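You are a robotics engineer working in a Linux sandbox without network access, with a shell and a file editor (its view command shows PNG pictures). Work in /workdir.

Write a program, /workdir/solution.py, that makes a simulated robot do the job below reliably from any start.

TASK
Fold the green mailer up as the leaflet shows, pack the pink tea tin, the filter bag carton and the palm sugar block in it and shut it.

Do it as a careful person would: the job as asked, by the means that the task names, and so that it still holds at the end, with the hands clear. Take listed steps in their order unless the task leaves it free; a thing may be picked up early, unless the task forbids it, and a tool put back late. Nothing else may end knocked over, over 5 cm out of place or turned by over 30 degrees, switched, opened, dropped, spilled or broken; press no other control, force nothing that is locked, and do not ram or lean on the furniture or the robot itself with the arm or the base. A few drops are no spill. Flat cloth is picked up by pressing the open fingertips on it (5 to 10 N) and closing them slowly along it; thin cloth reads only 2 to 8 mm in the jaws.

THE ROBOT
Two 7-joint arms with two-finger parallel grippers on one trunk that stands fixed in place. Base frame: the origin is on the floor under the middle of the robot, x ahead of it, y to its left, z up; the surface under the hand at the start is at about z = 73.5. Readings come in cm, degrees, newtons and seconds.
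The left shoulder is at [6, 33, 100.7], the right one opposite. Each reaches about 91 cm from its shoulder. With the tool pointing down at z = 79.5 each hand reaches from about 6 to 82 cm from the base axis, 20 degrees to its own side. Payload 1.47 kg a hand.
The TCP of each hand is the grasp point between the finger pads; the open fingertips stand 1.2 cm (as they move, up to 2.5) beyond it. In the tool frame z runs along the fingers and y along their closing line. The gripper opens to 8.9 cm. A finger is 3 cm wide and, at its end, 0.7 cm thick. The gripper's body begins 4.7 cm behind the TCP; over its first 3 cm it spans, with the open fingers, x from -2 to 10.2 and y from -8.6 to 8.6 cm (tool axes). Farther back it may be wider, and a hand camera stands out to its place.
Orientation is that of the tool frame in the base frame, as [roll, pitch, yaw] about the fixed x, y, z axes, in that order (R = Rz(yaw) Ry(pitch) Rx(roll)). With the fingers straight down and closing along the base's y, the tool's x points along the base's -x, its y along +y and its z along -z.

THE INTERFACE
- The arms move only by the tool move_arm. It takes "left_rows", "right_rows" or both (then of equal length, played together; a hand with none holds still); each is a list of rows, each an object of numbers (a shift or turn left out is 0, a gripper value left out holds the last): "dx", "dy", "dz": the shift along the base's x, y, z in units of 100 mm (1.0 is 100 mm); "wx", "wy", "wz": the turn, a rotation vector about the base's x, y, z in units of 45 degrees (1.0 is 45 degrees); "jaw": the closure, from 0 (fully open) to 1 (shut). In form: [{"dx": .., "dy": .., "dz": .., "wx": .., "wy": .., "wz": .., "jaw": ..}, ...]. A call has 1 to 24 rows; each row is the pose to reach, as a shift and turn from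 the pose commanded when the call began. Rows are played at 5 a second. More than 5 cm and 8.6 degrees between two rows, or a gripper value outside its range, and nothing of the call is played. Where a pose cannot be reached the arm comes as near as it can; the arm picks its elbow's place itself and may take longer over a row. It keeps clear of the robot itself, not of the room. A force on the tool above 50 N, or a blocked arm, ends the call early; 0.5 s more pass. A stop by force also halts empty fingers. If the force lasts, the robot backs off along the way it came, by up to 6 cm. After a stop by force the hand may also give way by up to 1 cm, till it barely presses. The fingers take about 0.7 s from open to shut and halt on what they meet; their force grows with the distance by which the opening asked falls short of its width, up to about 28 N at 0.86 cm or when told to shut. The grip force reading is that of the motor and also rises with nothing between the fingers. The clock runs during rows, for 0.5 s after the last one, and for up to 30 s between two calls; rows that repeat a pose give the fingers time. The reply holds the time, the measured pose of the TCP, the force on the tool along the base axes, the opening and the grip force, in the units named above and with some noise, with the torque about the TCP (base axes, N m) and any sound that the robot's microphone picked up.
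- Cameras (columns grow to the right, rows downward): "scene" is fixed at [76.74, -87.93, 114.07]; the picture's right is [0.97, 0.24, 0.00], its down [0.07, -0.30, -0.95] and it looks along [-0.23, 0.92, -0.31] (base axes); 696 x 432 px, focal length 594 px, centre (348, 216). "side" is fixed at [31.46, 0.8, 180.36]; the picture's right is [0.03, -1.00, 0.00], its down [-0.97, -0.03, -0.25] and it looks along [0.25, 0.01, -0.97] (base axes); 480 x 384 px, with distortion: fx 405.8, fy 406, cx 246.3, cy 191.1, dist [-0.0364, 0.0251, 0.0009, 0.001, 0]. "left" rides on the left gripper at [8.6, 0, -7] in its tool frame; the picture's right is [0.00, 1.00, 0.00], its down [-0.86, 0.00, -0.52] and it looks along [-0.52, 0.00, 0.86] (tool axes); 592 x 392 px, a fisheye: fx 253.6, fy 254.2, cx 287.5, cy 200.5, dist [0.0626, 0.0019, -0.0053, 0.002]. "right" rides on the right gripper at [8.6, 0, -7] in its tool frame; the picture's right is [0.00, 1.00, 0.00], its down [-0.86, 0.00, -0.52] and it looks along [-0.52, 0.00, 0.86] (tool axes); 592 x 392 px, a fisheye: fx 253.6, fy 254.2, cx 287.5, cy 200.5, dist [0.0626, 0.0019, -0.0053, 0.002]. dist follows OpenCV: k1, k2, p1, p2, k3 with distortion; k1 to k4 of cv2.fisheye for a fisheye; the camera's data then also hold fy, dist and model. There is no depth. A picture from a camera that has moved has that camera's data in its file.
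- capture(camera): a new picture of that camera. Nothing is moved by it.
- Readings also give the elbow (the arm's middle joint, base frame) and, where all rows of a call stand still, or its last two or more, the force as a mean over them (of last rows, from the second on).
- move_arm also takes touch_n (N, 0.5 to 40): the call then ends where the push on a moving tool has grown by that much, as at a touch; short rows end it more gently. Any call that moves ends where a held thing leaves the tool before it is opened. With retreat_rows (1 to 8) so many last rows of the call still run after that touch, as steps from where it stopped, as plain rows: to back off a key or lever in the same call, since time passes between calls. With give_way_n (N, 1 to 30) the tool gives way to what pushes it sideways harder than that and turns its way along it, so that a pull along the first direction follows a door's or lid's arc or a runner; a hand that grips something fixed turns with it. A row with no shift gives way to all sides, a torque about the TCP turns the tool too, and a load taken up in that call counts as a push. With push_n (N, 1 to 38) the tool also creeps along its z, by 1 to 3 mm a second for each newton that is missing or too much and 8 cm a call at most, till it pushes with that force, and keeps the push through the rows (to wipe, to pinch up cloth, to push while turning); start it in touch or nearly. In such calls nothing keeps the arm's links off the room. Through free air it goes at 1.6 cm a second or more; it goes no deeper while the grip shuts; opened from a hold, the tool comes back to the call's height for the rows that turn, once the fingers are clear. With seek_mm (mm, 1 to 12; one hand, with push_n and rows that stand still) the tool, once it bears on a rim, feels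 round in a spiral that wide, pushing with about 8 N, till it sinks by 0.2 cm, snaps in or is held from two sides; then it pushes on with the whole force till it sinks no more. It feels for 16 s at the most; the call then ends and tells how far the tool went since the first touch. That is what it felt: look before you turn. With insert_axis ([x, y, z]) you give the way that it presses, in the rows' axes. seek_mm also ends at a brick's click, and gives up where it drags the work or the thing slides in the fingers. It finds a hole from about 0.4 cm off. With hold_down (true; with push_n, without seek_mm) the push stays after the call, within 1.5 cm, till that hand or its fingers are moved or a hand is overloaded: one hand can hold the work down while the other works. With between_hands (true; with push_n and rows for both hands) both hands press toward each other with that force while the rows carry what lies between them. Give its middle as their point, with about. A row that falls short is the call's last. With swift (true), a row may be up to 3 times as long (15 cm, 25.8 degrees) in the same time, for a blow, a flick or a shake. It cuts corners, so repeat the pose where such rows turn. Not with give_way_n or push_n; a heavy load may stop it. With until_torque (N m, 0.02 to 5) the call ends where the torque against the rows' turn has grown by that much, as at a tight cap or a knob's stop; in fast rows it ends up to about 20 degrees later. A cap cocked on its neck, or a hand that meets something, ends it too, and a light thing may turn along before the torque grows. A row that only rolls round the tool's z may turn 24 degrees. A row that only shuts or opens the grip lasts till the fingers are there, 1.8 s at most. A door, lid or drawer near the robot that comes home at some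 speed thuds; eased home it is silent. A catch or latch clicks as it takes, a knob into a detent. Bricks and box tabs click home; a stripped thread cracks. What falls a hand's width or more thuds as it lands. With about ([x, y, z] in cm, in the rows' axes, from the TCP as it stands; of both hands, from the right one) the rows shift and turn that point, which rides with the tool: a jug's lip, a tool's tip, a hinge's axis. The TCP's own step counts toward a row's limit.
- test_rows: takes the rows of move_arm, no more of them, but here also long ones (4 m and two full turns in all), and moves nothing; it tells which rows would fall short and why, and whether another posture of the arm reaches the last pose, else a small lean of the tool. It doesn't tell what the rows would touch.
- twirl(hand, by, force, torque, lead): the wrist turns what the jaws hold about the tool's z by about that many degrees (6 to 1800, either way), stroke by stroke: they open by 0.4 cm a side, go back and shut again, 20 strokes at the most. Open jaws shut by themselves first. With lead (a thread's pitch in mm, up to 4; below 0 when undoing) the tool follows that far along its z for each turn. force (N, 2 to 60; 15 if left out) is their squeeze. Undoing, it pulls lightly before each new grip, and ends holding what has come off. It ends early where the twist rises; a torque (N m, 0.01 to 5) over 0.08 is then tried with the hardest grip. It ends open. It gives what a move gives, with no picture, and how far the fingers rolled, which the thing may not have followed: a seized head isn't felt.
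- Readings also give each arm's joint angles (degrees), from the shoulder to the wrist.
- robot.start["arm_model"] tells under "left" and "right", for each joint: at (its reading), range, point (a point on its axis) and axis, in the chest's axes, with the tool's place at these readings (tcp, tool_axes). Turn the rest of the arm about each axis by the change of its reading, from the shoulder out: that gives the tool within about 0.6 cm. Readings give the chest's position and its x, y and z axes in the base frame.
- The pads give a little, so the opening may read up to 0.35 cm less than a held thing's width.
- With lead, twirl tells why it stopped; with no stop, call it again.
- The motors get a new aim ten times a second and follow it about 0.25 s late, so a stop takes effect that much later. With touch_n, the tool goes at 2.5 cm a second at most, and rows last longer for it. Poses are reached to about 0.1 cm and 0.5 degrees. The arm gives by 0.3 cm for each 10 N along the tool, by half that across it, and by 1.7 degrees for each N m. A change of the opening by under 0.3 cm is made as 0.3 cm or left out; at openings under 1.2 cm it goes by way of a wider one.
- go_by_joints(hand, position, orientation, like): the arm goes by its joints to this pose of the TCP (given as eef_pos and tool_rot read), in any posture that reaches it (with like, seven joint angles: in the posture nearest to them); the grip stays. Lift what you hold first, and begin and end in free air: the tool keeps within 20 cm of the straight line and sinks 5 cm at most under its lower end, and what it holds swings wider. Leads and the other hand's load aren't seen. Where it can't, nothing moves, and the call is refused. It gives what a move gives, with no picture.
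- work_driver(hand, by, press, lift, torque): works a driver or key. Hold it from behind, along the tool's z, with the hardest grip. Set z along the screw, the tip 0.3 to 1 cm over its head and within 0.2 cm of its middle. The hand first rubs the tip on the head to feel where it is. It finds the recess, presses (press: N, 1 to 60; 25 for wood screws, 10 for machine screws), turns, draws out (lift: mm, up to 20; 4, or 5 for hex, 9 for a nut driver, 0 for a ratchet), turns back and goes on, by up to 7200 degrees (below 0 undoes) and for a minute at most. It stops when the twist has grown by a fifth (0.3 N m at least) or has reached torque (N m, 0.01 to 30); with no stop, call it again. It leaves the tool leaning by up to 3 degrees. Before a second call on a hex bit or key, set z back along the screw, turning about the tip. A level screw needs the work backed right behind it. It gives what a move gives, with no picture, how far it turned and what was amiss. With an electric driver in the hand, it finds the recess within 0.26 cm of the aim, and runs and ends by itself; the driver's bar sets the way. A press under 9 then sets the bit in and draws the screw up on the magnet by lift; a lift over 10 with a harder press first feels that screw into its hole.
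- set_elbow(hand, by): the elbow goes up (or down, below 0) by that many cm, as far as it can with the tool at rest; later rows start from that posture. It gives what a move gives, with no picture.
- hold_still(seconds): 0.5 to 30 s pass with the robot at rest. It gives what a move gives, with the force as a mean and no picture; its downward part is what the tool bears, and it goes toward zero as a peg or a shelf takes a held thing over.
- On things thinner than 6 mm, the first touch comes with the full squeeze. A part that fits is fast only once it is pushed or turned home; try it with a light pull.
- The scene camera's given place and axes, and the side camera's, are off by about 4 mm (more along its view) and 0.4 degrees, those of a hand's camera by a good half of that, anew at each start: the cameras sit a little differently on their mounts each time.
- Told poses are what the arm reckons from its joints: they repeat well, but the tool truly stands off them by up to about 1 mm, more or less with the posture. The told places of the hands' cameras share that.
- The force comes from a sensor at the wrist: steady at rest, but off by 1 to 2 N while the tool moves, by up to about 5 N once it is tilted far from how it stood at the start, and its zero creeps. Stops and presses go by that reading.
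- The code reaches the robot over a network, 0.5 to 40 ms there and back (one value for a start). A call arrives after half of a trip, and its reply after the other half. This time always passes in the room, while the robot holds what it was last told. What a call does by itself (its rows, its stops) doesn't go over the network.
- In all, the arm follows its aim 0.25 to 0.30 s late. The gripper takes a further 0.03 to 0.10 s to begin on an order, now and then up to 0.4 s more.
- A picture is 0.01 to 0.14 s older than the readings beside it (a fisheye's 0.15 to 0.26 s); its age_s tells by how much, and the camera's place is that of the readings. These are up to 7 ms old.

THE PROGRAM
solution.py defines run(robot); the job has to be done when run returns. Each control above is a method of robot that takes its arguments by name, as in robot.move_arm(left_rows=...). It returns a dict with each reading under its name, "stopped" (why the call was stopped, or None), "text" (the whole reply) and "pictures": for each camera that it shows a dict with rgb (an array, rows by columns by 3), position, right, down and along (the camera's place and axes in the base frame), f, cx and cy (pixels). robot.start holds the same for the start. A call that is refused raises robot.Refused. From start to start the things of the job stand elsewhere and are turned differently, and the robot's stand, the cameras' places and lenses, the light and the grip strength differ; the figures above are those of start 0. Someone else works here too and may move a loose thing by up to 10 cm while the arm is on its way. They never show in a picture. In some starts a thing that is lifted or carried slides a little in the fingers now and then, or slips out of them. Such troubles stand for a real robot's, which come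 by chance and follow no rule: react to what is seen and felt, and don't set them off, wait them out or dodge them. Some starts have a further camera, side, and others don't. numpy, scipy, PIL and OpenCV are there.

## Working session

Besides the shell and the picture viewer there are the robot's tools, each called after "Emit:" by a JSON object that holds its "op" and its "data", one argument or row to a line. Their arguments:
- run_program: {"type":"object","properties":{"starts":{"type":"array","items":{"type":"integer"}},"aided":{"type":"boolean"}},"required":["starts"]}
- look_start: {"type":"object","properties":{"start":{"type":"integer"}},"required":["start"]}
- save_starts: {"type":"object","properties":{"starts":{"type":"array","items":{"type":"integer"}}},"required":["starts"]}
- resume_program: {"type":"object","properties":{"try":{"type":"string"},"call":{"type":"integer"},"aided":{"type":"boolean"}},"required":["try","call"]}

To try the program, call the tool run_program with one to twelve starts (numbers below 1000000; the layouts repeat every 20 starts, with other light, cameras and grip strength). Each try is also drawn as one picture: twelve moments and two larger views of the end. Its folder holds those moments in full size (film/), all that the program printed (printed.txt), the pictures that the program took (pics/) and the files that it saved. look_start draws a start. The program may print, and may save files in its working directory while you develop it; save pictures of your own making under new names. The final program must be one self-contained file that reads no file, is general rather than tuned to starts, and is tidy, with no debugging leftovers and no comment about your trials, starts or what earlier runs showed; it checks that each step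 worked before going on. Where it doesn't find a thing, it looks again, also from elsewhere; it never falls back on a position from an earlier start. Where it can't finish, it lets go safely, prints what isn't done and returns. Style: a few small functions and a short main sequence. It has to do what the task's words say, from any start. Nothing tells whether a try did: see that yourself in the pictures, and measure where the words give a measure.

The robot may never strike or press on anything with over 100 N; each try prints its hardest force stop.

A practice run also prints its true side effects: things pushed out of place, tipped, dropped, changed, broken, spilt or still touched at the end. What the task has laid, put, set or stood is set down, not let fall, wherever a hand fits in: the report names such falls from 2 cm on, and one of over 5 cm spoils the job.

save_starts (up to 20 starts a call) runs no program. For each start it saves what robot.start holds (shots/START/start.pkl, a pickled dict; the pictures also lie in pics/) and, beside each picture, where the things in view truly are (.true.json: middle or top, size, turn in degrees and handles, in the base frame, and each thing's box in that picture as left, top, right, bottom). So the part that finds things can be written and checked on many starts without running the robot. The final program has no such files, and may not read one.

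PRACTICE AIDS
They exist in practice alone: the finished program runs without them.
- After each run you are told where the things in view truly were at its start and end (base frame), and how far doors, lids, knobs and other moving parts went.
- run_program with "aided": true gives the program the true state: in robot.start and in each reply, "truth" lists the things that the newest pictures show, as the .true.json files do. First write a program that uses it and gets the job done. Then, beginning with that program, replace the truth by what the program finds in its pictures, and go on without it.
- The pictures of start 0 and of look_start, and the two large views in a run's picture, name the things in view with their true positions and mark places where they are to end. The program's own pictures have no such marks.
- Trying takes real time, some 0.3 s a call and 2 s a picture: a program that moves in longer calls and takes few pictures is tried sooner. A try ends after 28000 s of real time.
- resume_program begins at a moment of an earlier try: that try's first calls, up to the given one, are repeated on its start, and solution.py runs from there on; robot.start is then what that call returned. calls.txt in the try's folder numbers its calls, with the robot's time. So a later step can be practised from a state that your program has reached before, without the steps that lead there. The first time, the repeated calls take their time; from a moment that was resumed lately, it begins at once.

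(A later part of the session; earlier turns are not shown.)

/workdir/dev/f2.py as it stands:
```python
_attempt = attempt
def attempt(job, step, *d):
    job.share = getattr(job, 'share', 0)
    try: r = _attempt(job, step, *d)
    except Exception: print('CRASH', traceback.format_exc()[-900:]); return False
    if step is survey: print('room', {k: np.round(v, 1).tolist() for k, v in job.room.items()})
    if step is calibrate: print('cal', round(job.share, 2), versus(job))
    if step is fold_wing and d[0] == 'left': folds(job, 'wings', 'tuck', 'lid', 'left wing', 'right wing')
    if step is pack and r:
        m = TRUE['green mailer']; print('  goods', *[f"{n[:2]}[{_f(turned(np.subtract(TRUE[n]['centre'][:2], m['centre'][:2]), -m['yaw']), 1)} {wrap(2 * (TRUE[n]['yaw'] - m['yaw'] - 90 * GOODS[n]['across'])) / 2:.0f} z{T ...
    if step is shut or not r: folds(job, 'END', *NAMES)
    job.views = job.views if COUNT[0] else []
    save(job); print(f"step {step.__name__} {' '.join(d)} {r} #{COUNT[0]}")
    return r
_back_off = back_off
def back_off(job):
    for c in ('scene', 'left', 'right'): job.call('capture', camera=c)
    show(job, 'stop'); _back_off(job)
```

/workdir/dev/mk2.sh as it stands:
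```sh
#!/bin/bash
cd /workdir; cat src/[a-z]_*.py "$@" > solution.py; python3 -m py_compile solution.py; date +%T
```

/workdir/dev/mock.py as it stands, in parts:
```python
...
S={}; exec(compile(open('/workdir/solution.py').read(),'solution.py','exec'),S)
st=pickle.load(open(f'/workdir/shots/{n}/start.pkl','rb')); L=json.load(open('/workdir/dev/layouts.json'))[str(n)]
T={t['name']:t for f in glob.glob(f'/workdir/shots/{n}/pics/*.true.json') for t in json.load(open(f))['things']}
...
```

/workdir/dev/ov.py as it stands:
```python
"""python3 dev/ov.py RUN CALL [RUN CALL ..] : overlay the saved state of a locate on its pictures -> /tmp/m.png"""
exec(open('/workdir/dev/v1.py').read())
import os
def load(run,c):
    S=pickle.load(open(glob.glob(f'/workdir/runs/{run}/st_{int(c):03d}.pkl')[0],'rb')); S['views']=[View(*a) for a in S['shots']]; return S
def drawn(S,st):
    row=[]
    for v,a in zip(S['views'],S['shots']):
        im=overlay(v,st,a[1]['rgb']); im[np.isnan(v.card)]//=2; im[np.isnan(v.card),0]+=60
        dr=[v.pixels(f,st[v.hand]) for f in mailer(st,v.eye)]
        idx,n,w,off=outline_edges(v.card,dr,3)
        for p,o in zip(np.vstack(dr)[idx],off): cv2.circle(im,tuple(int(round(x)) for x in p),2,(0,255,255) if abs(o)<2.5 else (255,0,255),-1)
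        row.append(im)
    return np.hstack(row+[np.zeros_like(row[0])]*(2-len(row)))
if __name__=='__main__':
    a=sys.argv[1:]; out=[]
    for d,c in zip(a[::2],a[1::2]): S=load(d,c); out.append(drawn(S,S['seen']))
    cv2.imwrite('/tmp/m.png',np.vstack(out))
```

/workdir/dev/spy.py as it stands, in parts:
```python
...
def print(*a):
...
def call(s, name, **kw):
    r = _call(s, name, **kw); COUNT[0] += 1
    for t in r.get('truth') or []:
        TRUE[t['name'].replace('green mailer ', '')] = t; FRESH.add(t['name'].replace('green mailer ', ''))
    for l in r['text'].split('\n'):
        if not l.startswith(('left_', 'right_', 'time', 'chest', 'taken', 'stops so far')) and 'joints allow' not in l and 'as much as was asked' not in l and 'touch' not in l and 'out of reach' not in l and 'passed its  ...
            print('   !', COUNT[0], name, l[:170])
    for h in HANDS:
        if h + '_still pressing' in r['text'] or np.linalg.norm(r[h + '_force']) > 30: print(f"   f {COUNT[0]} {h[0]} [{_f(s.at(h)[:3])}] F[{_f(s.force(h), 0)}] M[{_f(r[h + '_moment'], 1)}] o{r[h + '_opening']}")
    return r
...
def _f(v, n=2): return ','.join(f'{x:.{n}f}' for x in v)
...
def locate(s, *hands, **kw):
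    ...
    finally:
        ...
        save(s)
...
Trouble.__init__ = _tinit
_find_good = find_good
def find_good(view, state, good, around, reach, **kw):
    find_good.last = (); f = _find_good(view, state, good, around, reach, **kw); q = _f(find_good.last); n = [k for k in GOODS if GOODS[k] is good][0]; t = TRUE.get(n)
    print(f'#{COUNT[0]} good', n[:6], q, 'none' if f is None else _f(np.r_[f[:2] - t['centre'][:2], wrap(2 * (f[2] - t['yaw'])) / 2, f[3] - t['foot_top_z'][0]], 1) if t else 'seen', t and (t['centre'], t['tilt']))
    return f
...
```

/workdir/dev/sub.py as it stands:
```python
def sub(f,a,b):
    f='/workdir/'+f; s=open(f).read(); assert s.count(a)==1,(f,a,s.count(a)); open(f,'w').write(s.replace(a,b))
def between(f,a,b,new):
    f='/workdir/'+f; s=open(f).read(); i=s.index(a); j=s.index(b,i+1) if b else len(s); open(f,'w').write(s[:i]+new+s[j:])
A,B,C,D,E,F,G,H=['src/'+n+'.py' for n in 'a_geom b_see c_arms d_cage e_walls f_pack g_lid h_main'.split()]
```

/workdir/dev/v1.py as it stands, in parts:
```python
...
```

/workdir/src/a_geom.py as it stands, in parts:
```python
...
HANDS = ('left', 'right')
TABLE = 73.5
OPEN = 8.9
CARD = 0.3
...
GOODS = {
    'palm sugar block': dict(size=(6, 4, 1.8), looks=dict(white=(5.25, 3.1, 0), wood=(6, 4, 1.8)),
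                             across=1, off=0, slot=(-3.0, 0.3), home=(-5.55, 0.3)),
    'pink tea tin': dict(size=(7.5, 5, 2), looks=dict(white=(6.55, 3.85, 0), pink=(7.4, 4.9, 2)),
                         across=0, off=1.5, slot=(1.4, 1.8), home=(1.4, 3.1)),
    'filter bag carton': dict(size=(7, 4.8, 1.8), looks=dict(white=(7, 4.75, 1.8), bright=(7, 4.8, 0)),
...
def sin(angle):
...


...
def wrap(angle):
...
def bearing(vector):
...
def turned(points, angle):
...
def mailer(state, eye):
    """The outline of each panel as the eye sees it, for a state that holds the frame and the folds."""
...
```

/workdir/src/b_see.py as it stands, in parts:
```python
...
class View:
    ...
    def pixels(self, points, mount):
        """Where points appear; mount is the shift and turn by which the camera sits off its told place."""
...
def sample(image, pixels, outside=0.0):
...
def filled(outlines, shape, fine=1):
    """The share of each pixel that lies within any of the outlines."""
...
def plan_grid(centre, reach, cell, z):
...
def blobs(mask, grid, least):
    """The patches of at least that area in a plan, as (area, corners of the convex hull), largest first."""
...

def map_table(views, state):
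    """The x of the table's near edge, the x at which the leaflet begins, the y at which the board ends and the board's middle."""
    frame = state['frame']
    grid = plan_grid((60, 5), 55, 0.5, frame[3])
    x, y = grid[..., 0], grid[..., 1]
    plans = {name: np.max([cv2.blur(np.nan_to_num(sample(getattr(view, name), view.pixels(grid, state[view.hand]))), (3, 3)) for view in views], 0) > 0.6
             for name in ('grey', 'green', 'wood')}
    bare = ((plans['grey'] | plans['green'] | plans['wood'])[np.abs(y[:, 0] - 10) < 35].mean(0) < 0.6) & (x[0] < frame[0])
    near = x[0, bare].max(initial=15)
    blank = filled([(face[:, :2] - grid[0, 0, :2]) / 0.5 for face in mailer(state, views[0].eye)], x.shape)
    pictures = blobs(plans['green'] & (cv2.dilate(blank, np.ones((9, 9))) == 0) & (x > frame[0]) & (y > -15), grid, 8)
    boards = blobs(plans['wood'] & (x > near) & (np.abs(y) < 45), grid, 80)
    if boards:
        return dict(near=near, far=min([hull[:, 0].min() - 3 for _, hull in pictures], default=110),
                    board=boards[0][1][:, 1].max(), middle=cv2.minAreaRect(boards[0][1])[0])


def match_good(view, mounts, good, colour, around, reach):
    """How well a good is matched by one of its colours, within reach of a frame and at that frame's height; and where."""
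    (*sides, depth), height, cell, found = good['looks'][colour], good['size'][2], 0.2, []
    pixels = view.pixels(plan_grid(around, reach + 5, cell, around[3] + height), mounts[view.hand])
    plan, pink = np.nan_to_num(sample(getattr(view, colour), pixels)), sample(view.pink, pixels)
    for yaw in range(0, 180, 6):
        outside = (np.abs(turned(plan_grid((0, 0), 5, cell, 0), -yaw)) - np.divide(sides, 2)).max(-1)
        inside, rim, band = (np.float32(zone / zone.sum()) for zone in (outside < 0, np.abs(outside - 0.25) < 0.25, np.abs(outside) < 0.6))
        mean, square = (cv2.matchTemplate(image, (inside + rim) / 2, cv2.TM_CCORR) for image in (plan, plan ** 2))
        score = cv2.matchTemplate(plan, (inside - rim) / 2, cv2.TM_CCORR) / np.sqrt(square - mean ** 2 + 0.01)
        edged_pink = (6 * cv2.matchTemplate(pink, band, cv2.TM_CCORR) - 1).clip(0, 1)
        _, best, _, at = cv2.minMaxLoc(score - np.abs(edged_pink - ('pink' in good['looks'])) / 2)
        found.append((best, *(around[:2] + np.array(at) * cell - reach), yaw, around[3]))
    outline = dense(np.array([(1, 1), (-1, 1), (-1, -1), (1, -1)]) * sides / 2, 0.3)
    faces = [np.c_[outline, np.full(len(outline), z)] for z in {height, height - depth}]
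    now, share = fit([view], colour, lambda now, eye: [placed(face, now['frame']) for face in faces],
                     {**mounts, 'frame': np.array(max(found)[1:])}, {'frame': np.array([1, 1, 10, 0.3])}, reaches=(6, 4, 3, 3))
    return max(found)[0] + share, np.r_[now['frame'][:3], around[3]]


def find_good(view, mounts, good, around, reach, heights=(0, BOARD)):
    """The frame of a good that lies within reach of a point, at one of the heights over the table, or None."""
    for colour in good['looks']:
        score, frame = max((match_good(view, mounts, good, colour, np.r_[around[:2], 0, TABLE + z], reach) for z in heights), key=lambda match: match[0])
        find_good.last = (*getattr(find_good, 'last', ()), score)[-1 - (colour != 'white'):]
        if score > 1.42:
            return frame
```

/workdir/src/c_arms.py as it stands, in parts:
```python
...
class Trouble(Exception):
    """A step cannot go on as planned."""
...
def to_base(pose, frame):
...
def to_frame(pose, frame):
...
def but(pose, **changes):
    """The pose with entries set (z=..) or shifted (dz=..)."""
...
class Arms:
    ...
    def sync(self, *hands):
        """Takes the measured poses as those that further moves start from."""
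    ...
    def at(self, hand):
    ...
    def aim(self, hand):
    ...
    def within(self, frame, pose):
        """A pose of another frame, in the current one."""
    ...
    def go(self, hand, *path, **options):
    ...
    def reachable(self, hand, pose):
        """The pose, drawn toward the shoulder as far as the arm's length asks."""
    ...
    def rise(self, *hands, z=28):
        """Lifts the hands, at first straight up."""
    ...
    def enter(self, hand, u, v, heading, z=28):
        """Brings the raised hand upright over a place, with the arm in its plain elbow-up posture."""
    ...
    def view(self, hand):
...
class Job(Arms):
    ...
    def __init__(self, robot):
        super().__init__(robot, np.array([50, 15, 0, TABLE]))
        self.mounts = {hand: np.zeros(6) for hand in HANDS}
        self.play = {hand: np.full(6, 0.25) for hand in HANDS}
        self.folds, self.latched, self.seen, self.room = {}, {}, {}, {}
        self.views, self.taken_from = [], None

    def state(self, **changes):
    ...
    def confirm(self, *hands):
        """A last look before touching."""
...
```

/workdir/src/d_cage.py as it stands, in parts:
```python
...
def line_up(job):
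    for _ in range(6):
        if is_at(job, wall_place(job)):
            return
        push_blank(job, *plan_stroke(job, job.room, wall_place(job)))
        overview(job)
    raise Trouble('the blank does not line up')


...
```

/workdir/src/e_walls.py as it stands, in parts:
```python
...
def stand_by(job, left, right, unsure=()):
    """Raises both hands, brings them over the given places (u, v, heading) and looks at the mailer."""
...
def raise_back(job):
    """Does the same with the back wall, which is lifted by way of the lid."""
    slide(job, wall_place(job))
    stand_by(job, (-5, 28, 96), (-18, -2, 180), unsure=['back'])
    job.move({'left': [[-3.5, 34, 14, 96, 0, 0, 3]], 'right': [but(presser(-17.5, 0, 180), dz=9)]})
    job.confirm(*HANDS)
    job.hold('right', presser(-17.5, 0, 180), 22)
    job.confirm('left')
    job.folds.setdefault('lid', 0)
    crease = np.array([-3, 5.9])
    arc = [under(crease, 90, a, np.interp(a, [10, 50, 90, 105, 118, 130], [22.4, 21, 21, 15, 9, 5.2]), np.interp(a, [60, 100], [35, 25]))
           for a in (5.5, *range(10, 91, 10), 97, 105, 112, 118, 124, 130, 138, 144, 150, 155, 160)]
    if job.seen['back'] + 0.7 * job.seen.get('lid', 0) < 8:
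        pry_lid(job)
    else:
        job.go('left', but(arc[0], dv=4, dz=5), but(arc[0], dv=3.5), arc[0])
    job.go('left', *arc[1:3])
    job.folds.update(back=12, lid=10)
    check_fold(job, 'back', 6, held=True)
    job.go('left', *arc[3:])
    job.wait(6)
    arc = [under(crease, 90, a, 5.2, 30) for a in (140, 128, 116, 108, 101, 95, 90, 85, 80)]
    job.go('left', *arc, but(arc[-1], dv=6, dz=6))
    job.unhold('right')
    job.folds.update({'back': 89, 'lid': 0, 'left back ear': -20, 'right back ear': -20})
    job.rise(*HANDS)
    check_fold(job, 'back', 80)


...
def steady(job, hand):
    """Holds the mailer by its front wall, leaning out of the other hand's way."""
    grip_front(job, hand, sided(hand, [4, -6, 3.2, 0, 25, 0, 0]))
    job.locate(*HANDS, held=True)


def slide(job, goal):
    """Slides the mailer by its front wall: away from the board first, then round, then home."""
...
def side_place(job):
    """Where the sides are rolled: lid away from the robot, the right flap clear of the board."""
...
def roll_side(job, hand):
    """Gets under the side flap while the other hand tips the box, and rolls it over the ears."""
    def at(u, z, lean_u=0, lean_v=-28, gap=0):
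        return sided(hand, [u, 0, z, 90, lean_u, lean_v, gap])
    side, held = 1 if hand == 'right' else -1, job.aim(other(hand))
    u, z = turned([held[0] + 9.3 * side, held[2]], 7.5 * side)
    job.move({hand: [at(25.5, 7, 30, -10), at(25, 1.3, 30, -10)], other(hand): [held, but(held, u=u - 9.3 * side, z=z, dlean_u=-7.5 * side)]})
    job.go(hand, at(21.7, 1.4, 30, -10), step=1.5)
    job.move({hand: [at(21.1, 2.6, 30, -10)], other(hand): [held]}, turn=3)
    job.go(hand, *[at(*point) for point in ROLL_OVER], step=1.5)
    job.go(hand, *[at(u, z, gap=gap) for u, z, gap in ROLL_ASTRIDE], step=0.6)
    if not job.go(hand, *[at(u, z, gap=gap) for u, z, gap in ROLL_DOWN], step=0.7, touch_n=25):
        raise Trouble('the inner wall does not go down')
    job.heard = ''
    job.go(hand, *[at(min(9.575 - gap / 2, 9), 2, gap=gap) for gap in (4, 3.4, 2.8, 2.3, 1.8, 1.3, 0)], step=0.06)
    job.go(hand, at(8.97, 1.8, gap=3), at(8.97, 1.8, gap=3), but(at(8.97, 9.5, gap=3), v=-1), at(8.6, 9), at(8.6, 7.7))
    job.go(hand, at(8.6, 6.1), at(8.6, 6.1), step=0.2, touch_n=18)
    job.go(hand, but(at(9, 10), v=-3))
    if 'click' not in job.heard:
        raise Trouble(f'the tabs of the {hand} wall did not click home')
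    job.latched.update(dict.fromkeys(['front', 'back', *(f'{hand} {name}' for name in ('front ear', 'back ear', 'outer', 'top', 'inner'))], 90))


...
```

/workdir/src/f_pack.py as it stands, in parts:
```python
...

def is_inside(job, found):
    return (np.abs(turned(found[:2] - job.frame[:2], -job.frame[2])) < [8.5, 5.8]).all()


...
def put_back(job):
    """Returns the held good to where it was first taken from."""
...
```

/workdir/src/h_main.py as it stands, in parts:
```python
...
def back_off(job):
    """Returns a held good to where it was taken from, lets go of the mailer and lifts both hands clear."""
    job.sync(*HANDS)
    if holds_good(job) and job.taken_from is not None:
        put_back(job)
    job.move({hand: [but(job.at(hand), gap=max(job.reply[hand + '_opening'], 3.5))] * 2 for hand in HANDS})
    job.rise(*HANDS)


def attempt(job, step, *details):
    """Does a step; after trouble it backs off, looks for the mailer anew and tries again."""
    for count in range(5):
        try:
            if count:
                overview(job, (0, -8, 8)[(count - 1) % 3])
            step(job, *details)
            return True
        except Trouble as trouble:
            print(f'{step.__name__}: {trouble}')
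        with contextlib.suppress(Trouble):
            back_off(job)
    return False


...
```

```bash
cd /workdir && python3 - <<'E'
import glob,re,numpy as np
for d in sorted(glob.glob('runs/067_*')):
    out=[];step=[]
    for l in open(d+'/log.txt'):
        m=re.match(r'   f (\d+) (\w) \[(.*?)\] F\[(.*?)\]',l)
        if m: step.append((round(float(np.linalg.norm(eval(m[4])))),int(m[1]),m[2],m[4]))
        if l.startswith('step'):
            if step: out.append(l.split()[1][:11]+str(max(step)))
            step=[]
    print(d[-2:],*out)
E
grep -B3 -A12 "TROUBLE 79" runs/065_start40/log.txt | cut -c1-180; sed -n '76,80p' runs/065_start40/calls.txt | cut -c1-200
```

```text
41 raise_front(27, 60, 'l', '-7,1,26') raise_back(33, 98, 'l', '-10,11,30') shut(28, 349, 'r', '6,-7,26')
43 raise_front(27, 42, 'l', '-8,2,26') raise_back(36, 81, 'l', '-10,12,32') shut(28, 358, 'r', '7,-7,26')
49 raise_front(27, 77, 'l', '-6,3,26') raise_back(24, 116, 'r', '-3,-5,23') shut(28, 466, 'r', '5,-8,26')
50 raise_front(25, 107, 'l', '-4,3,24') raise_back(32, 138, 'l', '-10,13,28') shut(27, 404, 'r', '6,-6,26')
53 raise_front(26, 59, 'l', '-5,3,25') raise_back(30, 94, 'l', '-10,12,26') shut(28, 348, 'r', '7,-6,26')
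54 raise_front(27, 51, 'l', '-5,5,26') raise_back(31, 86, 'l', '-9,13,27')
55 raise_front(27, 77, 'l', '-5,3,26') raise_back(23, 115, 'r', '-2,-5,22') shut(27, 381, 'r', '5,-5,26')
56 raise_front(28, 43, 'l', '-8,2,27') raise_back(33, 83, 'l', '-9,12,29') shut(27, 351, 'r', '5,-6,26')
57 raise_front(26, 107, 'l', '-4,4,25') raise_back(34, 137, 'l', '-11,13,29') shut(28, 395, 'r', '7,-7,26')
58 raise_front(26, 68, 'l', '-4,4,25') raise_back(25, 83, 'r', '-3,-8,23') shut(28, 363, 'r', '7,-6,26')
#63 97s stand_by [52.0,8.8,1.1] q0.99 err[0.17,0.03 0.1] front=-0/0.1
#67 102s confirm [52.0,8.8,1.0] q0.95 err[0.17,0.03 -0.0]
#78 119s check_fold [52.1,9.2,1.3] q0.81 err[0.07,0.23 0.3] front=35/33.0
   TROUBLE 79 stopped in row 18 (left hand): the force on the tool passed its limit at 50 N (the readings are < raise_front:706
raise_front: a move fell short: stopped in row 18 (left hand): the force on the tool passed its limit at 50 N (the readings are from after the stop); the commanded pose is now the 
#82 124s stop L[-2.21,2.43,0.92] F[-0.9,-1.8,1.5] R[-2.07,-3.19,3.15] F[-0.5,-0.8,3.2]
#88 132s overview [52.0,13.5,-0.0] q0.79 err[0.17,0.01 -0.0]
#92 136s stand_by [51.9,13.5,-0.1] q0.98 err[0.15,0.01 -0.1] front=77/73.4
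#96 142s confirm [52.0,13.5,0.0] q0.95 err[0.18,0.01 0.0]
#103 158s check_fold [52.0,13.5,0.6] q0.95 err[-0.03,-0.10 -0.4] front=92/88.7
step raise_front  True #103
#107 163s overview [52.1,13.6,0.6] q0.97 err[0.12,0.01 -0.4] front=94/88.7
#111 167s confirm [52.4,13.7,1.1] q0.78 err[0.40,0.12 0.1]
#119 186s stand_by [51.7,10.1,0.5] q0.98 err[0.18,-0.04 0.5] back=-0/-0.0
#122 188s confirm [51.6,10.1,0.2] q0.82 err[0.07,0.03 0.2]
#125 191s confirm [51.7,10.2,0.3] q0.89 err[0.21,-0.05 0.3]
76 119.4 s move_arm
77 119.4 s capture
78 119.4 s capture
79 123.8 s move_arm
80 123.9 s capture
```

```bash
cd /workdir && cp -r src /tmp/src_067 && python3 - <<'E'
exec(open('dev/sub.py').read())
between(B,'def map_table','def match_good','''def map_table(views, state):
    """The x of the table's near edge and of the leaflet, the y at which the board ends, the board's middle and a free spot near it."""
    frame = state['frame']
    grid = plan_grid((60, 5), 55, 0.5, frame[3])
    x, y = grid[..., 0], grid[..., 1]
    plans = {name: np.max([cv2.blur(np.nan_to_num(sample(getattr(view, name), view.pixels(grid, state[view.hand]))), (3, 3)) for view in views], 0) > 0.6
             for name in ('grey', 'green', 'wood')}
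    bare = ((plans['grey'] | plans['green'] | plans['wood'])[np.abs(y[:, 0] - 10) < 35].mean(0) < 0.6) & (x[0] < frame[0])
    near = x[0, bare].max(initial=15)
    blank = filled([(face[:, :2] - grid[0, 0, :2]) / 0.5 for face in mailer(state, views[0].eye)], x.shape)
    pictures = blobs(plans['green'] & (cv2.dilate(blank, np.ones((9, 9))) == 0) & (x > frame[0]) & (y > -15), grid, 8)
    boards = blobs(plans['wood'] & (x > near) & (np.abs(y) < 45), grid, 80)
    if boards:
        far, board = min([hull[:, 0].min() - 3 for _, hull in pictures], default=110), boards[0][1]
        free = (plans['grey'] | plans['green']) & (filled([(board - grid[0, 0, :2]) / 0.5], x.shape) == 0) & (x < far) & (y < 0) & (y > -49)
        merit = cv2.distanceTransform(np.uint8(free), cv2.DIST_L2, 5).clip(0, 18) - 0.2 * np.hypot(x - 50, y + 20) - 20 * (x > 65)
        return dict(near=near, far=far, board=board[:, 1].max(), middle=np.array(cv2.minAreaRect(board)[0]), spare=grid[merit == merit.max()][0, :2])


''')
sub(B,'''        find_good.last = (*getattr(find_good, 'last', ()), score)[-1 - (colour != 'white'):]
''','')
sub(C,"self.views, self.taken_from = [], None","self.views, self.carried = [], 0")
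between(F,'def is_inside',None,'''def in_mailer(job, found):
    """A good's place and yaw in the mailer's frame."""
    return np.r_[turned(found[:2] - job.frame[:2], -job.frame[2]), found[2] - job.frame[2]]


def is_inside(job, found):
    return (np.abs(in_mailer(job, found)[:2]) < [8.5, 5.8]).all()


def look_in_box(job, name):
    """Where the good lies within the walls, as seen from one of three places."""
    for u in (2, -3, 7):
        job.rise('right')
        job.enter('right', u, 4, -90, z=27)
        job.locate(*HANDS)
        found = find_good(job.views[1], job.mounts, GOODS[name], job.frame, 7, heights=(CARD, CARD + 2))
        if found is not None and is_inside(job, found):
            return in_mailer(job, found)
    raise Trouble(f'the {name} is not seen in the mailer')


def seek(job, name):
    """The frame of a good outside the mailer, as seen from over the board or the rest of the table; or None."""
    board, box = job.room['middle'], job.frame[:2]
    for spot in (board, job.room['spare'], (board + box) / 2, board + [12, -8], box - [10, 10]):
        job.rise('right')
        job.enter('right', *to_frame(np.r_[spot[0], spot[1] + 3, 0, -90, 0, 0, 0], job.frame)[[0, 1, 3]])
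        found = find_good(job.view('right'), job.mounts, GOODS[name], spot, 24)
        if found is not None and not is_inside(job, found):
            return found


def grasp_frame(job, found, across):
    """The good's frame with u along the jaws, the way round that suits the wrist and keeps the camera off the lid."""
    def cost(frame):
        camera = to_frame(to_base(np.array([0, -10, 0, 0, 0, 0, 0]), frame), job.frame)
        roll = wrap(frame[2] - 90 - bearing(frame[:2] - job.shoulder['right']))
        return 500 * (abs(roll) > 150) + 300 * (np.linalg.norm(camera[:2] - [12, 6]) < 9) - roll
    return min((np.r_[found[:2], found[2] + 90 * across + turn, found[3]] for turn in (0, 180)), key=cost)


def pick(job, name, found, across):
    """Grips a good by its ends (0) or sides (1) and lifts it a little.

    Returns the grip as a pose in the good's frame, or None if there is no room for the fingers.
    """
    good, frame = GOODS[name], grasp_frame(job, found, across)
    width = good['size'][across]
    grip = np.array([0, -good['off'], 0.7, -90, 0, 0, min(width + 2.6, OPEN)])
    job.rise('right')
    job.enter('right', *job.within(frame, but(grip, v=5))[[0, 1, 3]], z=22)
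    for pose in (but(grip, v=5, z=13), but(grip, v=0.5, z=5)):
        job.go('right', *[job.reachable('right', job.within(frame, pose))] * 2)
        found = find_good(job.view('right'), job.mounts, good, frame, 4)
        if found is None:
            raise Trouble(f'the {name} has been moved')
        frame = np.r_[found[:2], frame[2] + wrap(2 * (found[2] + 90 * across - frame[2])) / 2, found[3]]
    job.go('right', job.within(frame, but(grip, z=3)))
    if not job.go('right', job.within(frame, grip), step=1, touch_n=6):
        job.go('right', but(job.aim('right'), dz=0.6))
    if to_frame(job.aims['right'], frame)[2] > 1.7:
        return None
    if abs(job.grip('right') - width) > 0.5:
        raise Trouble(f'the {name} is not gripped well')
    job.carried, grip = job.gap['right'], to_frame(job.aims['right'], frame)
    job.go('right', but(job.aim('right'), dz=1), but(job.aim('right'), z=5), step=2)
    return grip


def holds_good(job):
    return 0 < job.carried < job.reply['right_opening'] + 0.6


def set_down(job, pose):
    """Lowers the held good by touch and lets go of it, unless it comes to rest too high."""
    if job.go('right', but(pose, dz=2.6), step=0.5, touch_n=6):
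        job.go('right', but(pose, dz=-1.2), step=0.3, touch_n=3)
    if job.at('right')[2] > pose[2] + 2.4:
        raise Trouble('something is in the way')
    job.carried, free = 0, but(job.at('right'), dz=0.1, dgap=0.8)
    job.go('right', free, free, but(free, dz=5))


def lay_aside(job):
    """Sets the held good down on the free spot of the table."""
    spot, here = job.room['spare'], job.aim('right')
    pose = to_frame(np.r_[spot, TABLE + 0.3, bearing(spot - job.shoulder['right']) - 90, 0, 0, here[6]], job.frame)
    way_out = [but(here, z=9.5), but(here, z=9.5, u=22)] if here[0] < 18 else [but(here, z=5)]
    job.go('right', *way_out, but(pose, z=5), step=3)
    set_down(job, pose)


def put(job, name, grip):
    """Carries the good over the side wall and sets it down in its place."""
    good = GOODS[name]
    down = but(grip, du=good['slot'][0], dv=good['slot'][1], dz=CARD)
    for path in ([but(job.aim('right'), u=28, v=-3), but(down, u=28, v=-3, z=5), but(down, u=20, v=-3, z=9.5)],
                 [but(down, v=-1, z=9.5), but(down, z=8)]):
        job.go('right', *path, step=3)
        job.confirm(*HANDS)
        if not holds_good(job):
            raise Trouble(f'the {name} has slipped from the fingers')
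    job.go('right', but(down, z=6.5), step=1)
    set_down(job, down)


def nudge(job, good):
    """Pushes a good on toward the wall, where the hand could not have set it."""
    way = np.sign(np.subtract(good['home'], good['slot']))
    behind = way * (good['size'][1] / 2 + np.array([0.95, 1.55]))
    start, end = (np.r_[middle - behind, 1.45, -90, 0, 0, 4 * abs(way[1])] for middle in (good['slot'] - 0.75 * way, good['home']))
    job.go('right', but(job.aim('right'), z=max(job.aim('right')[2], 9)), but(start, z=9), but(start, z=5), step=3)
    if job.go('right', start, step=0.5, touch_n=4):
        job.go('right', end, end, np.r_[end[:2] - 0.3 * way, 2.3, end[3:]], step=0.5)
    job.go('right', but(start, z=10))


def stand_ready(job, aside=0):
    """Slides the mailer to where the right hand reaches into it, or aside of that, and has the left camera watch it."""
    place = side_place(job)
    slide(job, np.r_[place[0], min(place[1], 67 - place[0]) + aside, place[2:]])
    stand_by(job, (-18, -2, 180), (2, 4, -90))
    job.go('left', [-17, -2, 24, 180, -20, 0, OPEN])


def fetch(job, name, found):
    """Picks a good up for packing. One that lies too close to the mailer or to another good is only moved to a free spot."""
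    across, close = GOODS[name]['across'], np.linalg.norm(found[:2] - job.frame[:2]) < 20
    if close:
        stand_ready(job, aside=12)
    grip = pick(job, name, found, across)
    if grip is not None and not close:
        return grip
    if grip is not None or pick(job, name, found, 1 - across) is not None:
        lay_aside(job)
    raise Trouble(f'the {name} lay too close to something')


def pack(job, name):
    """Packs a good, or finds that it has already fallen into the mailer."""
    good = GOODS[name]
    stand_ready(job)
    found = seek(job, name)
    if found is None:
        *place, yaw = look_in_box(job, name)
        in_slot = np.linalg.norm(np.subtract(place, good['slot'])) < 1.5 and abs(sin(yaw - 90 * good['across'])) < 0.25
    else:
        put(job, name, fetch(job, name, found))
        in_slot = True
    if in_slot and good['home'] != good['slot']:
        nudge(job, good)
    look_in_box(job, name)


''')
sub(H,'''    """Returns a held good to where it was taken from, lets go of the mailer and lifts both hands clear."""
    job.sync(*HANDS)
    if holds_good(job) and job.taken_from is not None:
        put_back(job)
''','''    """Sets a held good down, lets go of the mailer and lifts both hands clear."""
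    job.sync(*HANDS)
    if holds_good(job):
        lay_aside(job)
    job.carried = 0
''')
sub(H,'range(5)','range(6)')
sub(G,'''    job.confirm('left')
    job.go('left', but(over''','''    job.locate(*HANDS, held=True)
    job.go('left', but(over''')
sub(E,'step=0.2, touch_n=18','step=0.2, touch_n=26')
sub('dev/spy.py',"s.taken_from is not None","s.carried")
sub('dev/spy.py',"    find_good.last = (); f = _find_good(view, state, good, around, reach, **kw); q = _f(find_good.last);","    SCORES.clear(); f = _find_good(view, state, good, around, reach, **kw); q = _f([max(SCORES[i:i + 2]) for i in range(0, len(SCORES), 2)]);")
sub('dev/spy.py',"_find_good = find_good\n","""_find_good, _match_good, SCORES = find_good, match_good, []
def match_good(*a):
    r = _match_good(*a); SCORES.append(r[0]); return r
""")
sub('dev/spy.py',"if h + '_still pressing' in r['text'] or np.linalg.norm(r[h + '_force']) > 30:","if np.linalg.norm(r[h + '_force']) > 38:")
E
cat > dev/v11.py <<'E'
"""spare spot on the first overviews"""
exec(open('/workdir/dev/ov.py').read().replace("if __name__=='__main__':","if 0:"))
L=json.load(open('/workdir/dev/layouts.json')); done=set(); tiles=[]
for d in sorted(glob.glob('/workdir/runs/06[4-9]_*'))[::-1]:
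    n=int(d.split('start')[1])%20
    if n in done or not os.path.exists(d+'/st_005.pkl'): continue
    done.add(n); S=load(d.split('/')[-1],5); st={**S['mounts'],'frame':S['frame']}
    R=map_table(S['views'],st); bd=cv2.convexHull(np.float32(L[str(n)]['bd']))
    print(n,{k:np.round(v).tolist() for k,v in R.items()},'to board %.1f'%-cv2.pointPolygonTest(bd,tuple(map(float,R['spare'])),True),'reach %.0f'%np.hypot(R['spare'][0]-6,R['spare'][1]+33))
    v=S['views'][1]; g=plan_grid((50,-20),40,0.4,73.5); im=cv2.remap(S['shots'][1][1]['rgb'][...,::-1].copy(),v.pixels(g,st['right']).astype(np.float32),None,cv2.INTER_LINEAR)
    cv2.circle(im,tuple(int(x) for x in (R['spare']-g[0,0,:2])/0.4),15,(0,0,255),1); cv2.putText(im,str(n),(3,15),0,0.5,(0,255,255)); tiles.append(im[::-1])
tiles+= [0*tiles[0]]*(-len(tiles)%6)
cv2.imwrite('/tmp/m.png',np.vstack([np.hstack(tiles[i:i+6]) for i in range(0,len(tiles),6)]))
E
OMP_NUM_THREADS=1 python3 dev/v11.py
```

```text
16 {'near': 32.0, 'far': 86.0, 'board': -6.0, 'middle': [56.0, -20.0], 'spare': [40.0, -24.0]} to board 9.5 reach 36
14 {'near': 38.0, 'far': 92.0, 'board': -20.0, 'middle': [62.0, -29.0], 'spare': [48.0, -12.0]} to board 8.3 reach 48
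10 {'near': 23.0, 'far': 74.0, 'board': 3.0, 'middle': [59.0, -12.0], 'spare': [40.0, -18.0]} to board 8.6 reach 37
9 {'near': 42.0, 'far': 94.0, 'board': -6.0, 'middle': [66.0, -20.0], 'spare': [51.0, -18.0]} to board 8.4 reach 47
3 {'near': 22.0, 'far': 71.0, 'board': -20.0, 'middle': [63.0, -29.0], 'spare': [42.0, -18.0]} to board 9.0 reach 39
1 {'near': 28.0, 'far': 75.0, 'board': -10.0, 'middle': [54.0, -23.0], 'spare': [63.0, -9.0]} to board 9.5 reach 62
7 {'near': 28.0, 'far': 80.0, 'board': -10.0, 'middle': [52.0, -17.0], 'spare': [50.0, -33.0]} to board 8.8 reach 44
5 {'near': 32.0, 'far': 86.0, 'board': -12.0, 'middle': [68.0, -27.0], 'spare': [50.0, -20.0]} to board 11.0 reach 46
2 {'near': 32.0, 'far': 84.0, 'board': -10.0, 'middle': [57.0, -21.0], 'spare': [43.0, -32.0]} to board 9.5 reach 37
0 {'near': 31.0, 'far': 79.0, 'board': -18.0, 'middle': [65.0, -25.0], 'spare': [42.0, -24.0]} to board 9.2 reach 37
19 {'near': 28.0, 'far': 82.0, 'board': 4.0, 'middle': [65.0, -11.0], 'spare': [46.0, -20.0]} to board 8.7 reach 42
15 {'near': 22.0, 'far': 78.0, 'board': -4.0, 'middle': [58.0, -17.0], 'spare': [45.0, -28.0]} to board 10.4 reach 39
12 {'near': 22.0, 'far': 79.0, 'board': -8.0, 'middle': [60.0, -23.0], 'spare': [44.0, -20.0]} to board 9.3 reach 40
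6 {'near': 42.0, 'far': 96.0, 'board': 0.0, 'middle': [60.0, -12.0], 'spare': [65.0, -28.0]} to board 9.7 reach 59
```

View /tmp/m.png

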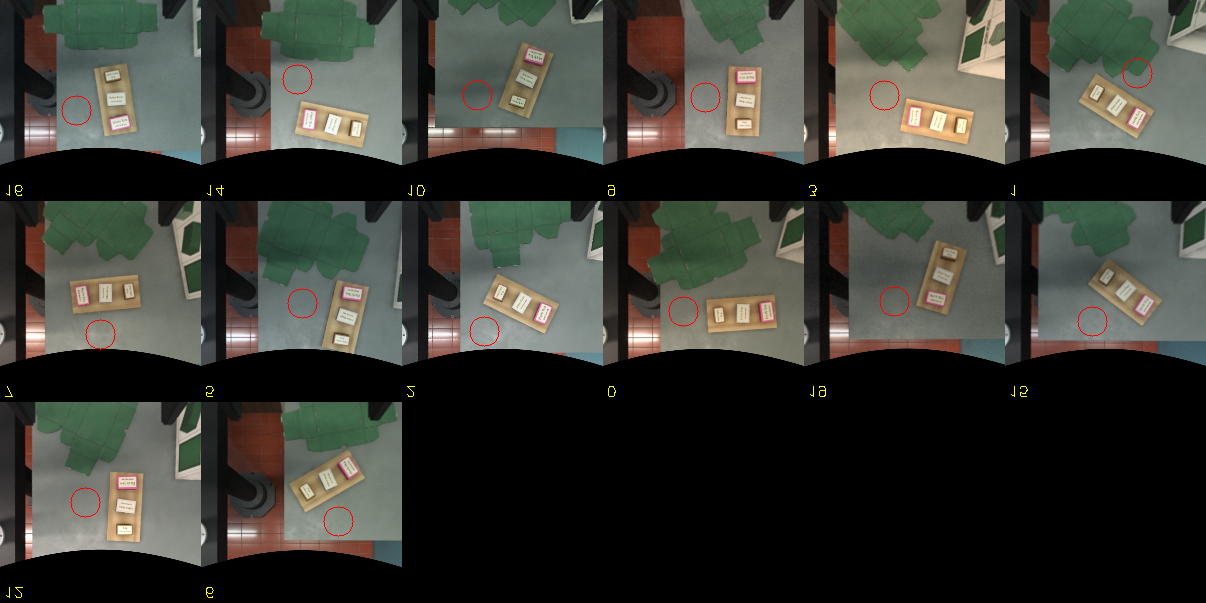

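```bash
cd /workdir
dev/mk2.sh dev/spy.py dev/f2.py
```

```text
19:21:59
```

Emit:
{"op": "run_program", "data": {
  "starts": [54,49,51,52,59,60,61,62,63,65,66,68],
  "aided": true
}}

```text
start 54: the program ran to its end; ended at 682 s after 438 calls; force stops 1, the hardest at 50 N; side effects: none; picture: runs/068_start54/film.png
truly, at the start (base frame, cm): green mailer middle [56.7, 8.7, 73.6], turned -4.0 degrees; pink tea tin middle [52.9, -27.1, 75.4], turned -98.0 degrees; green mailer inside top [56.8, 9.1, 73.8], turned -4.0 degrees; filter bag carton middle [61.7, -28.9, 75.3], turned -107.0 degrees; palm sugar block middle [70.5, -30.8, 75.3], turned -99.0 degrees; order board middle [61.7, -28.9, 73.9], turned -102.0 degrees; green mailer left back ear middle [45.8, 18.5, 73.6], turned to 0.0 degrees (shut 90.0, open 0.0); green mailer left outer wall middle [44.3, 9.7, 73.6], turned to -0.0 degrees (shut 90.0, open 0.0); green mailer left wall top middle [40.8, 9.9, 73.6], turned to -0.0 degrees (shut 90.0, open 0.0); green mailer left inner wall middle [37.4, 10.2, 73.6], turned to -0.0 degrees (shut 90.0, open 0.0); green mailer left lid wing middle [47.6, 27.5, 73.6], turned to 0.0 degrees (shut 90.0, open 0.0); green mailer back wall middle [57.4, 17.7, 73.6], turned to -0.0 degrees (shut 90.0, open 0.0); green mailer left front ear middle [44.5, 0.7, 73.6], turned to -0.0 degrees (shut 90.0, open 0.0); green mailer lid middle [58.1, 26.6, 73.6], turned to -0.0 degrees (shut 90.0, open 0.0); green mailer front wall middle [56.0, -0.3, 73.6], turned to 0.0 degrees (shut 90.0, open 0.0); green mailer tuck flap middle [58.8, 35.1, 73.6], turned to -0.0 degrees (shut 90.0, open 0.0)
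truly, at the end (base frame, cm): green mailer middle [48.2, 14.8, 73.6], turned -94.0 degrees; pink tea tin middle [51.1, 13.3, 74.8], turned 86.0 degrees; green mailer inside top [48.6, 14.8, 73.8], turned -94.0 degrees; filter bag carton middle [45.7, 13.7, 74.7], turned 87.0 degrees; palm sugar block middle [48.7, 20.4, 74.7], turned -2.0 degrees; green mailer tuck flap middle [45.3, 15.1, 89.7], turned to 61.1 degrees (shut 90.0, open 0.0); green mailer right lid wing middle [48.4, 6.6, 83.7], turned to 90.5 degrees (shut 90.0, open 0.0); green mailer lid middle [51.0, 14.6, 84.9], turned to 29.6 degrees (shut 90.0, open 0.0); green mailer right wall top middle [47.5, 5.8, 79.9], turned to 91.9 degrees (shut 90.0, open 0.0); green mailer right outer wall middle [47.5, 5.5, 76.8], turned to 89.6 degrees (shut 90.0, open 0.0); green mailer right inner wall middle [47.5, 6.2, 76.8], turned to 87.5 degrees (shut 90.0, open 0.0); green mailer right front ear middle [44.2, 6.1, 76.7], turned to 89.5 degrees (shut 90.0, open 0.0); green mailer right back ear middle [50.7, 5.6, 76.6], turned to 89.5 degrees (shut 90.0, open 0.0); green mailer left lid wing middle [49.6, 23.0, 83.7], turned to 89.2 degrees (shut 90.0, open 0.0); green mailer front wall middle [42.3, 15.3, 76.8], turned to 90.0 degrees (shut 90.0, open 0.0); green mailer back wall middle [54.0, 14.4, 76.8], turned to 91.1 degrees (shut 90.0, open 0.0)
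truly, parts that move: green mailer left back ear turns from 90 (shut) to 0 (open) degrees: 0 at the start, -43.4 to 155.1 on the way, 89.5 at the end; green mailer left outer wall turns from 90 (shut) to 0 (open) degrees: -0 at the start, -1 to 90.4 on the way, 89.6 at the end; green mailer left wall top turns from 90 (shut) to 0 (open) degrees: -0 at the start, -0.6 to 95.2 on the way, 92.8 at the end; green mailer left inner wall turns from 90 (shut) to 0 (open) degrees: -0 at the start, -0 to 109.8 on the way, 86.5 at the end; green mailer left lid wing turns from 90 (shut) to 0 (open) degrees: 0 at the start, 0 to 154.4 on the way, 89.2 at the end; green mailer back wall turns from 90 (shut) to 0 (open) degrees: -0 at the start, -0 to 152.3 on the way, 91.1 at the end; green mailer left front ear turns from 90 (shut) to 0 (open) degrees: -0 at the start, -38.7 to 152.9 on the way, 89.5 at the end; green mailer lid turns from 90 (shut) to 0 (open) degrees: -0 at the start, -25.1 to 55.6 on the way, 29.6 at the end

start 49: the program ran to its end; ended at 681 s after 394 calls; force stops 0; side effects: none; picture: runs/068_start49/film.png
truly, at the start (base frame, cm): green mailer middle [58.9, 20.8, 73.6], turned -62.0 degrees; pink tea tin middle [66.2, -11.4, 75.4], turned -179.0 degrees; green mailer inside top [59.2, 21.0, 73.8], turned -62.0 degrees; filter bag carton middle [65.8, -20.3, 75.3], turned 172.0 degrees; palm sugar block middle [65.4, -29.3, 75.3], turned -180.0 degrees; green mailer left front ear middle [45.5, 26.7, 73.6], turned to -0.0 degrees (shut 90.0, open 0.0); order board middle [65.8, -20.3, 73.9], turned 177.0 degrees; green mailer front wall middle [50.9, 16.5, 73.6], turned to 0.0 degrees (shut 90.0, open 0.0);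 green mailer left outer wall middle [52.9, 31.8, 73.6], turned to -0.0 degrees (shut 90.0, open 0.0); green mailer left wall top middle [51.3, 34.8, 73.6], turned to 0.0 degrees (shut 90.0, open 0.0); green mailer left inner wall middle [49.6, 37.8, 73.6], turned to 0.0 degrees (shut 90.0, open 0.0); green mailer right front ear middle [56.6, 6.3, 73.6], turned to -0.0 degrees (shut 90.0, open 0.0); green mailer left back ear middle [61.2, 35.2, 73.6], turned to 0.0 degrees (shut 90.0, open 0.0); green mailer back wall middle [66.8, 25.1, 73.6], turned to -0.0 degrees (shut 90.0, open 0.0); green mailer right outer wall middle [64.8, 9.8, 73.6], turned to -0.0 degrees (shut 90.0, open 0.0); green mailer right inner wall middle [68.1, 3.7, 73.6], turned to 0.0 degrees (shut 90.0, open 0.0)
truly, at the end (base frame, cm): green mailer middle [50.6, 16.5, 73.6], turned -92.0 degrees; pink tea tin middle [53.5, 14.9, 74.8], turned -92.0 degrees; green mailer inside top [51.0, 16.4, 73.8], turned -92.0 degrees; filter bag carton middle [48.4, 15.0, 74.7], turned -92.0 degrees; palm sugar block middle [51.3, 22.1, 74.7], turned -6.0 degrees; green mailer right wall top middle [50.3, 7.4, 79.9], turned to 91.8 degrees (shut 90.0, open 0.0); green mailer left wall top middle [50.8, 25.5, 79.9], turned to 94.0 degrees (shut 90.0, open 0.0); green mailer right lid wing middle [50.4, 8.2, 77.4], turned to 89.9 degrees (shut 90.0, open 0.0); green mailer right outer wall middle [50.3, 7.1, 76.8], turned to 89.6 degrees (shut 90.0, open 0.0); green mailer right front ear middle [47.0, 7.5, 76.7], turned to 89.5 degrees (shut 90.0, open 0.0); green mailer right inner wall middle [50.3, 7.8, 76.8], turned to 87.6 degrees (shut 90.0, open 0.0); green mailer left lid wing middle [50.9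, 24.7, 77.4], turned to 89.0 degrees (shut 90.0, open 0.0); green mailer left front ear middle [47.5, 25.6, 76.7], turned to 89.5 degrees (shut 90.0, open 0.0); green mailer left outer wall middle [50.8, 25.8, 76.8], turned to 89.6 degrees (shut 90.0, open 0.0); green mailer left inner wall middle [50.8, 25.1, 76.8], turned to 85.3 degrees (shut 90.0, open 0.0); green mailer lid middle [50.6, 16.4, 79.7], turned to 91.4 degrees (shut 90.0, open 0.0)
truly, parts that move: green mailer left front ear turns from 90 (shut) to 0 (open) degrees: -0 at the start, -39.8 to 150.4 on the way, 89.5 at the end; green mailer front wall turns from 90 (shut) to 0 (open) degrees: 0 at the start, 0 to 149.9 on the way, 89.6 at the end; green mailer left outer wall turns from 90 (shut) to 0 (open) degrees: -0 at the start, -1.1 to 90.4 on the way, 89.6 at the end; green mailer left wall top turns from 90 (shut) to 0 (open) degrees: 0 at the start, -0.6 to 96.4 on the way, 94 at the end; green mailer left inner wall turns from 90 (shut) to 0 (open) degrees: 0 at the start, 0 to 109.7 on the way, 85.3 at the end; green mailer right front ear turns from 90 (shut) to 0 (open) degrees: -0 at the start, -39.8 to 151 on the way, 89.5 at the end; green mailer left back ear turns from 90 (shut) to 0 (open) degrees: 0 at the start, -44.1 to 152.7 on the way, 89.5 at the end; green mailer back wall turns from 90 (shut) to 0 (open) degrees: -0 at the start, -0 to 152.5 on the way, 90.8 at the end

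start 51: the program ran to its end; ended at 715 s after 407 calls; force stops 0; side effects: none; picture: runs/068_start51/film.png
truly, at the start (base frame, cm): green mailer middle [60.5, 26.4, 73.6], turned -99.0 degrees; pink tea tin middle [56.9, -26.9, 75.4], turned 3.0 degrees; green mailer inside top [60.9, 26.3, 73.8], turned -99.0 degrees; filter bag carton middle [57.1, -17.9, 75.3], turned -6.0 degrees; palm sugar block middle [57.3, -8.9, 75.3], turned 2.0 degrees; order board middle [57.1, -17.9, 73.9], turned -1.0 degrees; green mailer right front ear middle [49.8, 16.4, 73.6], turned to -0.0 degrees (shut 90.0, open 0.0); green mailer front wall middle [51.6, 27.8, 73.6], turned to 0.0 degrees (shut 90.0, open 0.0); green mailer right inner wall middle [57.3, 7.2, 73.6], turned to 0.0 degrees (shut 90.0, open 0.0); green mailer right outer wall middle [58.5, 14.0, 73.6], turned to -0.0 degrees (shut 90.0, open 0.0); green mailer right wall top middle [57.9, 10.6, 73.6], turned to 0.0 degrees (shut 90.0, open 0.0); green mailer left front ear middle [53.6, 39.3, 73.6], turned to -0.0 degrees (shut 90.0, open 0.0); green mailer right back ear middle [67.4, 13.4, 73.6], turned to 0.0 degrees (shut 90.0, open 0.0); green mailer back wall middle [69.5, 24.9, 73.6], turned to -0.0 degrees (shut 90.0, open 0.0); green mailer left outer wall middle [62.6, 38.7, 73.6], turned to -0.0 degrees (shut 90.0, open 0.0)
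truly, at the end (base frame, cm): green mailer middle [51.6, 16.1, 73.6], turned -92.0 degrees; pink tea tin middle [54.7, 14.5, 74.8], turned 88.0 degrees; green mailer inside top [52.0, 16.1, 73.8], turned -92.0 degrees; filter bag carton middle [49.2, 14.5, 74.7], turned 88.0 degrees; palm sugar block middle [52.6, 21.8, 74.7], turned 174.0 degrees; green mailer right wall top middle [51.3, 7.1, 80.0], turned to 90.0 degrees (shut 90.0, open 0.0); green mailer left wall top middle [51.9, 25.2, 79.9], turned to 91.7 degrees (shut 90.0, open 0.0); green mailer right lid wing middle [51.4, 7.9, 77.4], turned to 89.5 degrees (shut 90.0, open 0.0); green mailer right front ear middle [48.0, 7.3, 76.7], turned to 89.5 degrees (shut 90.0, open 0.0); green mailer right outer wall middle [51.3, 6.8, 76.8], turned to 89.6 degrees (shut 90.0, open 0.0); green mailer right inner wall middle [51.3, 7.5, 76.9], turned to 89.4 degrees (shut 90.0, open 0.0); green mailer left lid wing middle [51.9, 24.3, 77.4], turned to 91.1 degrees (shut 90.0, open 0.0); green mailer left front ear middle [48.6, 25.3, 76.7], turned to 89.5 degrees (shut 90.0, open 0.0); green mailer left outer wall middle [51.9, 25.5, 76.8], turned to 89.6 degrees (shut 90.0, open 0.0); green mailer left inner wall middle [51.9, 24.8, 76.8], turned to 87.6 degrees (shut 90.0, open 0.0); green mailer lid middle [51.6, 16.1, 79.7], turned to 91.1 degrees (shut 90.0, open 0.0)
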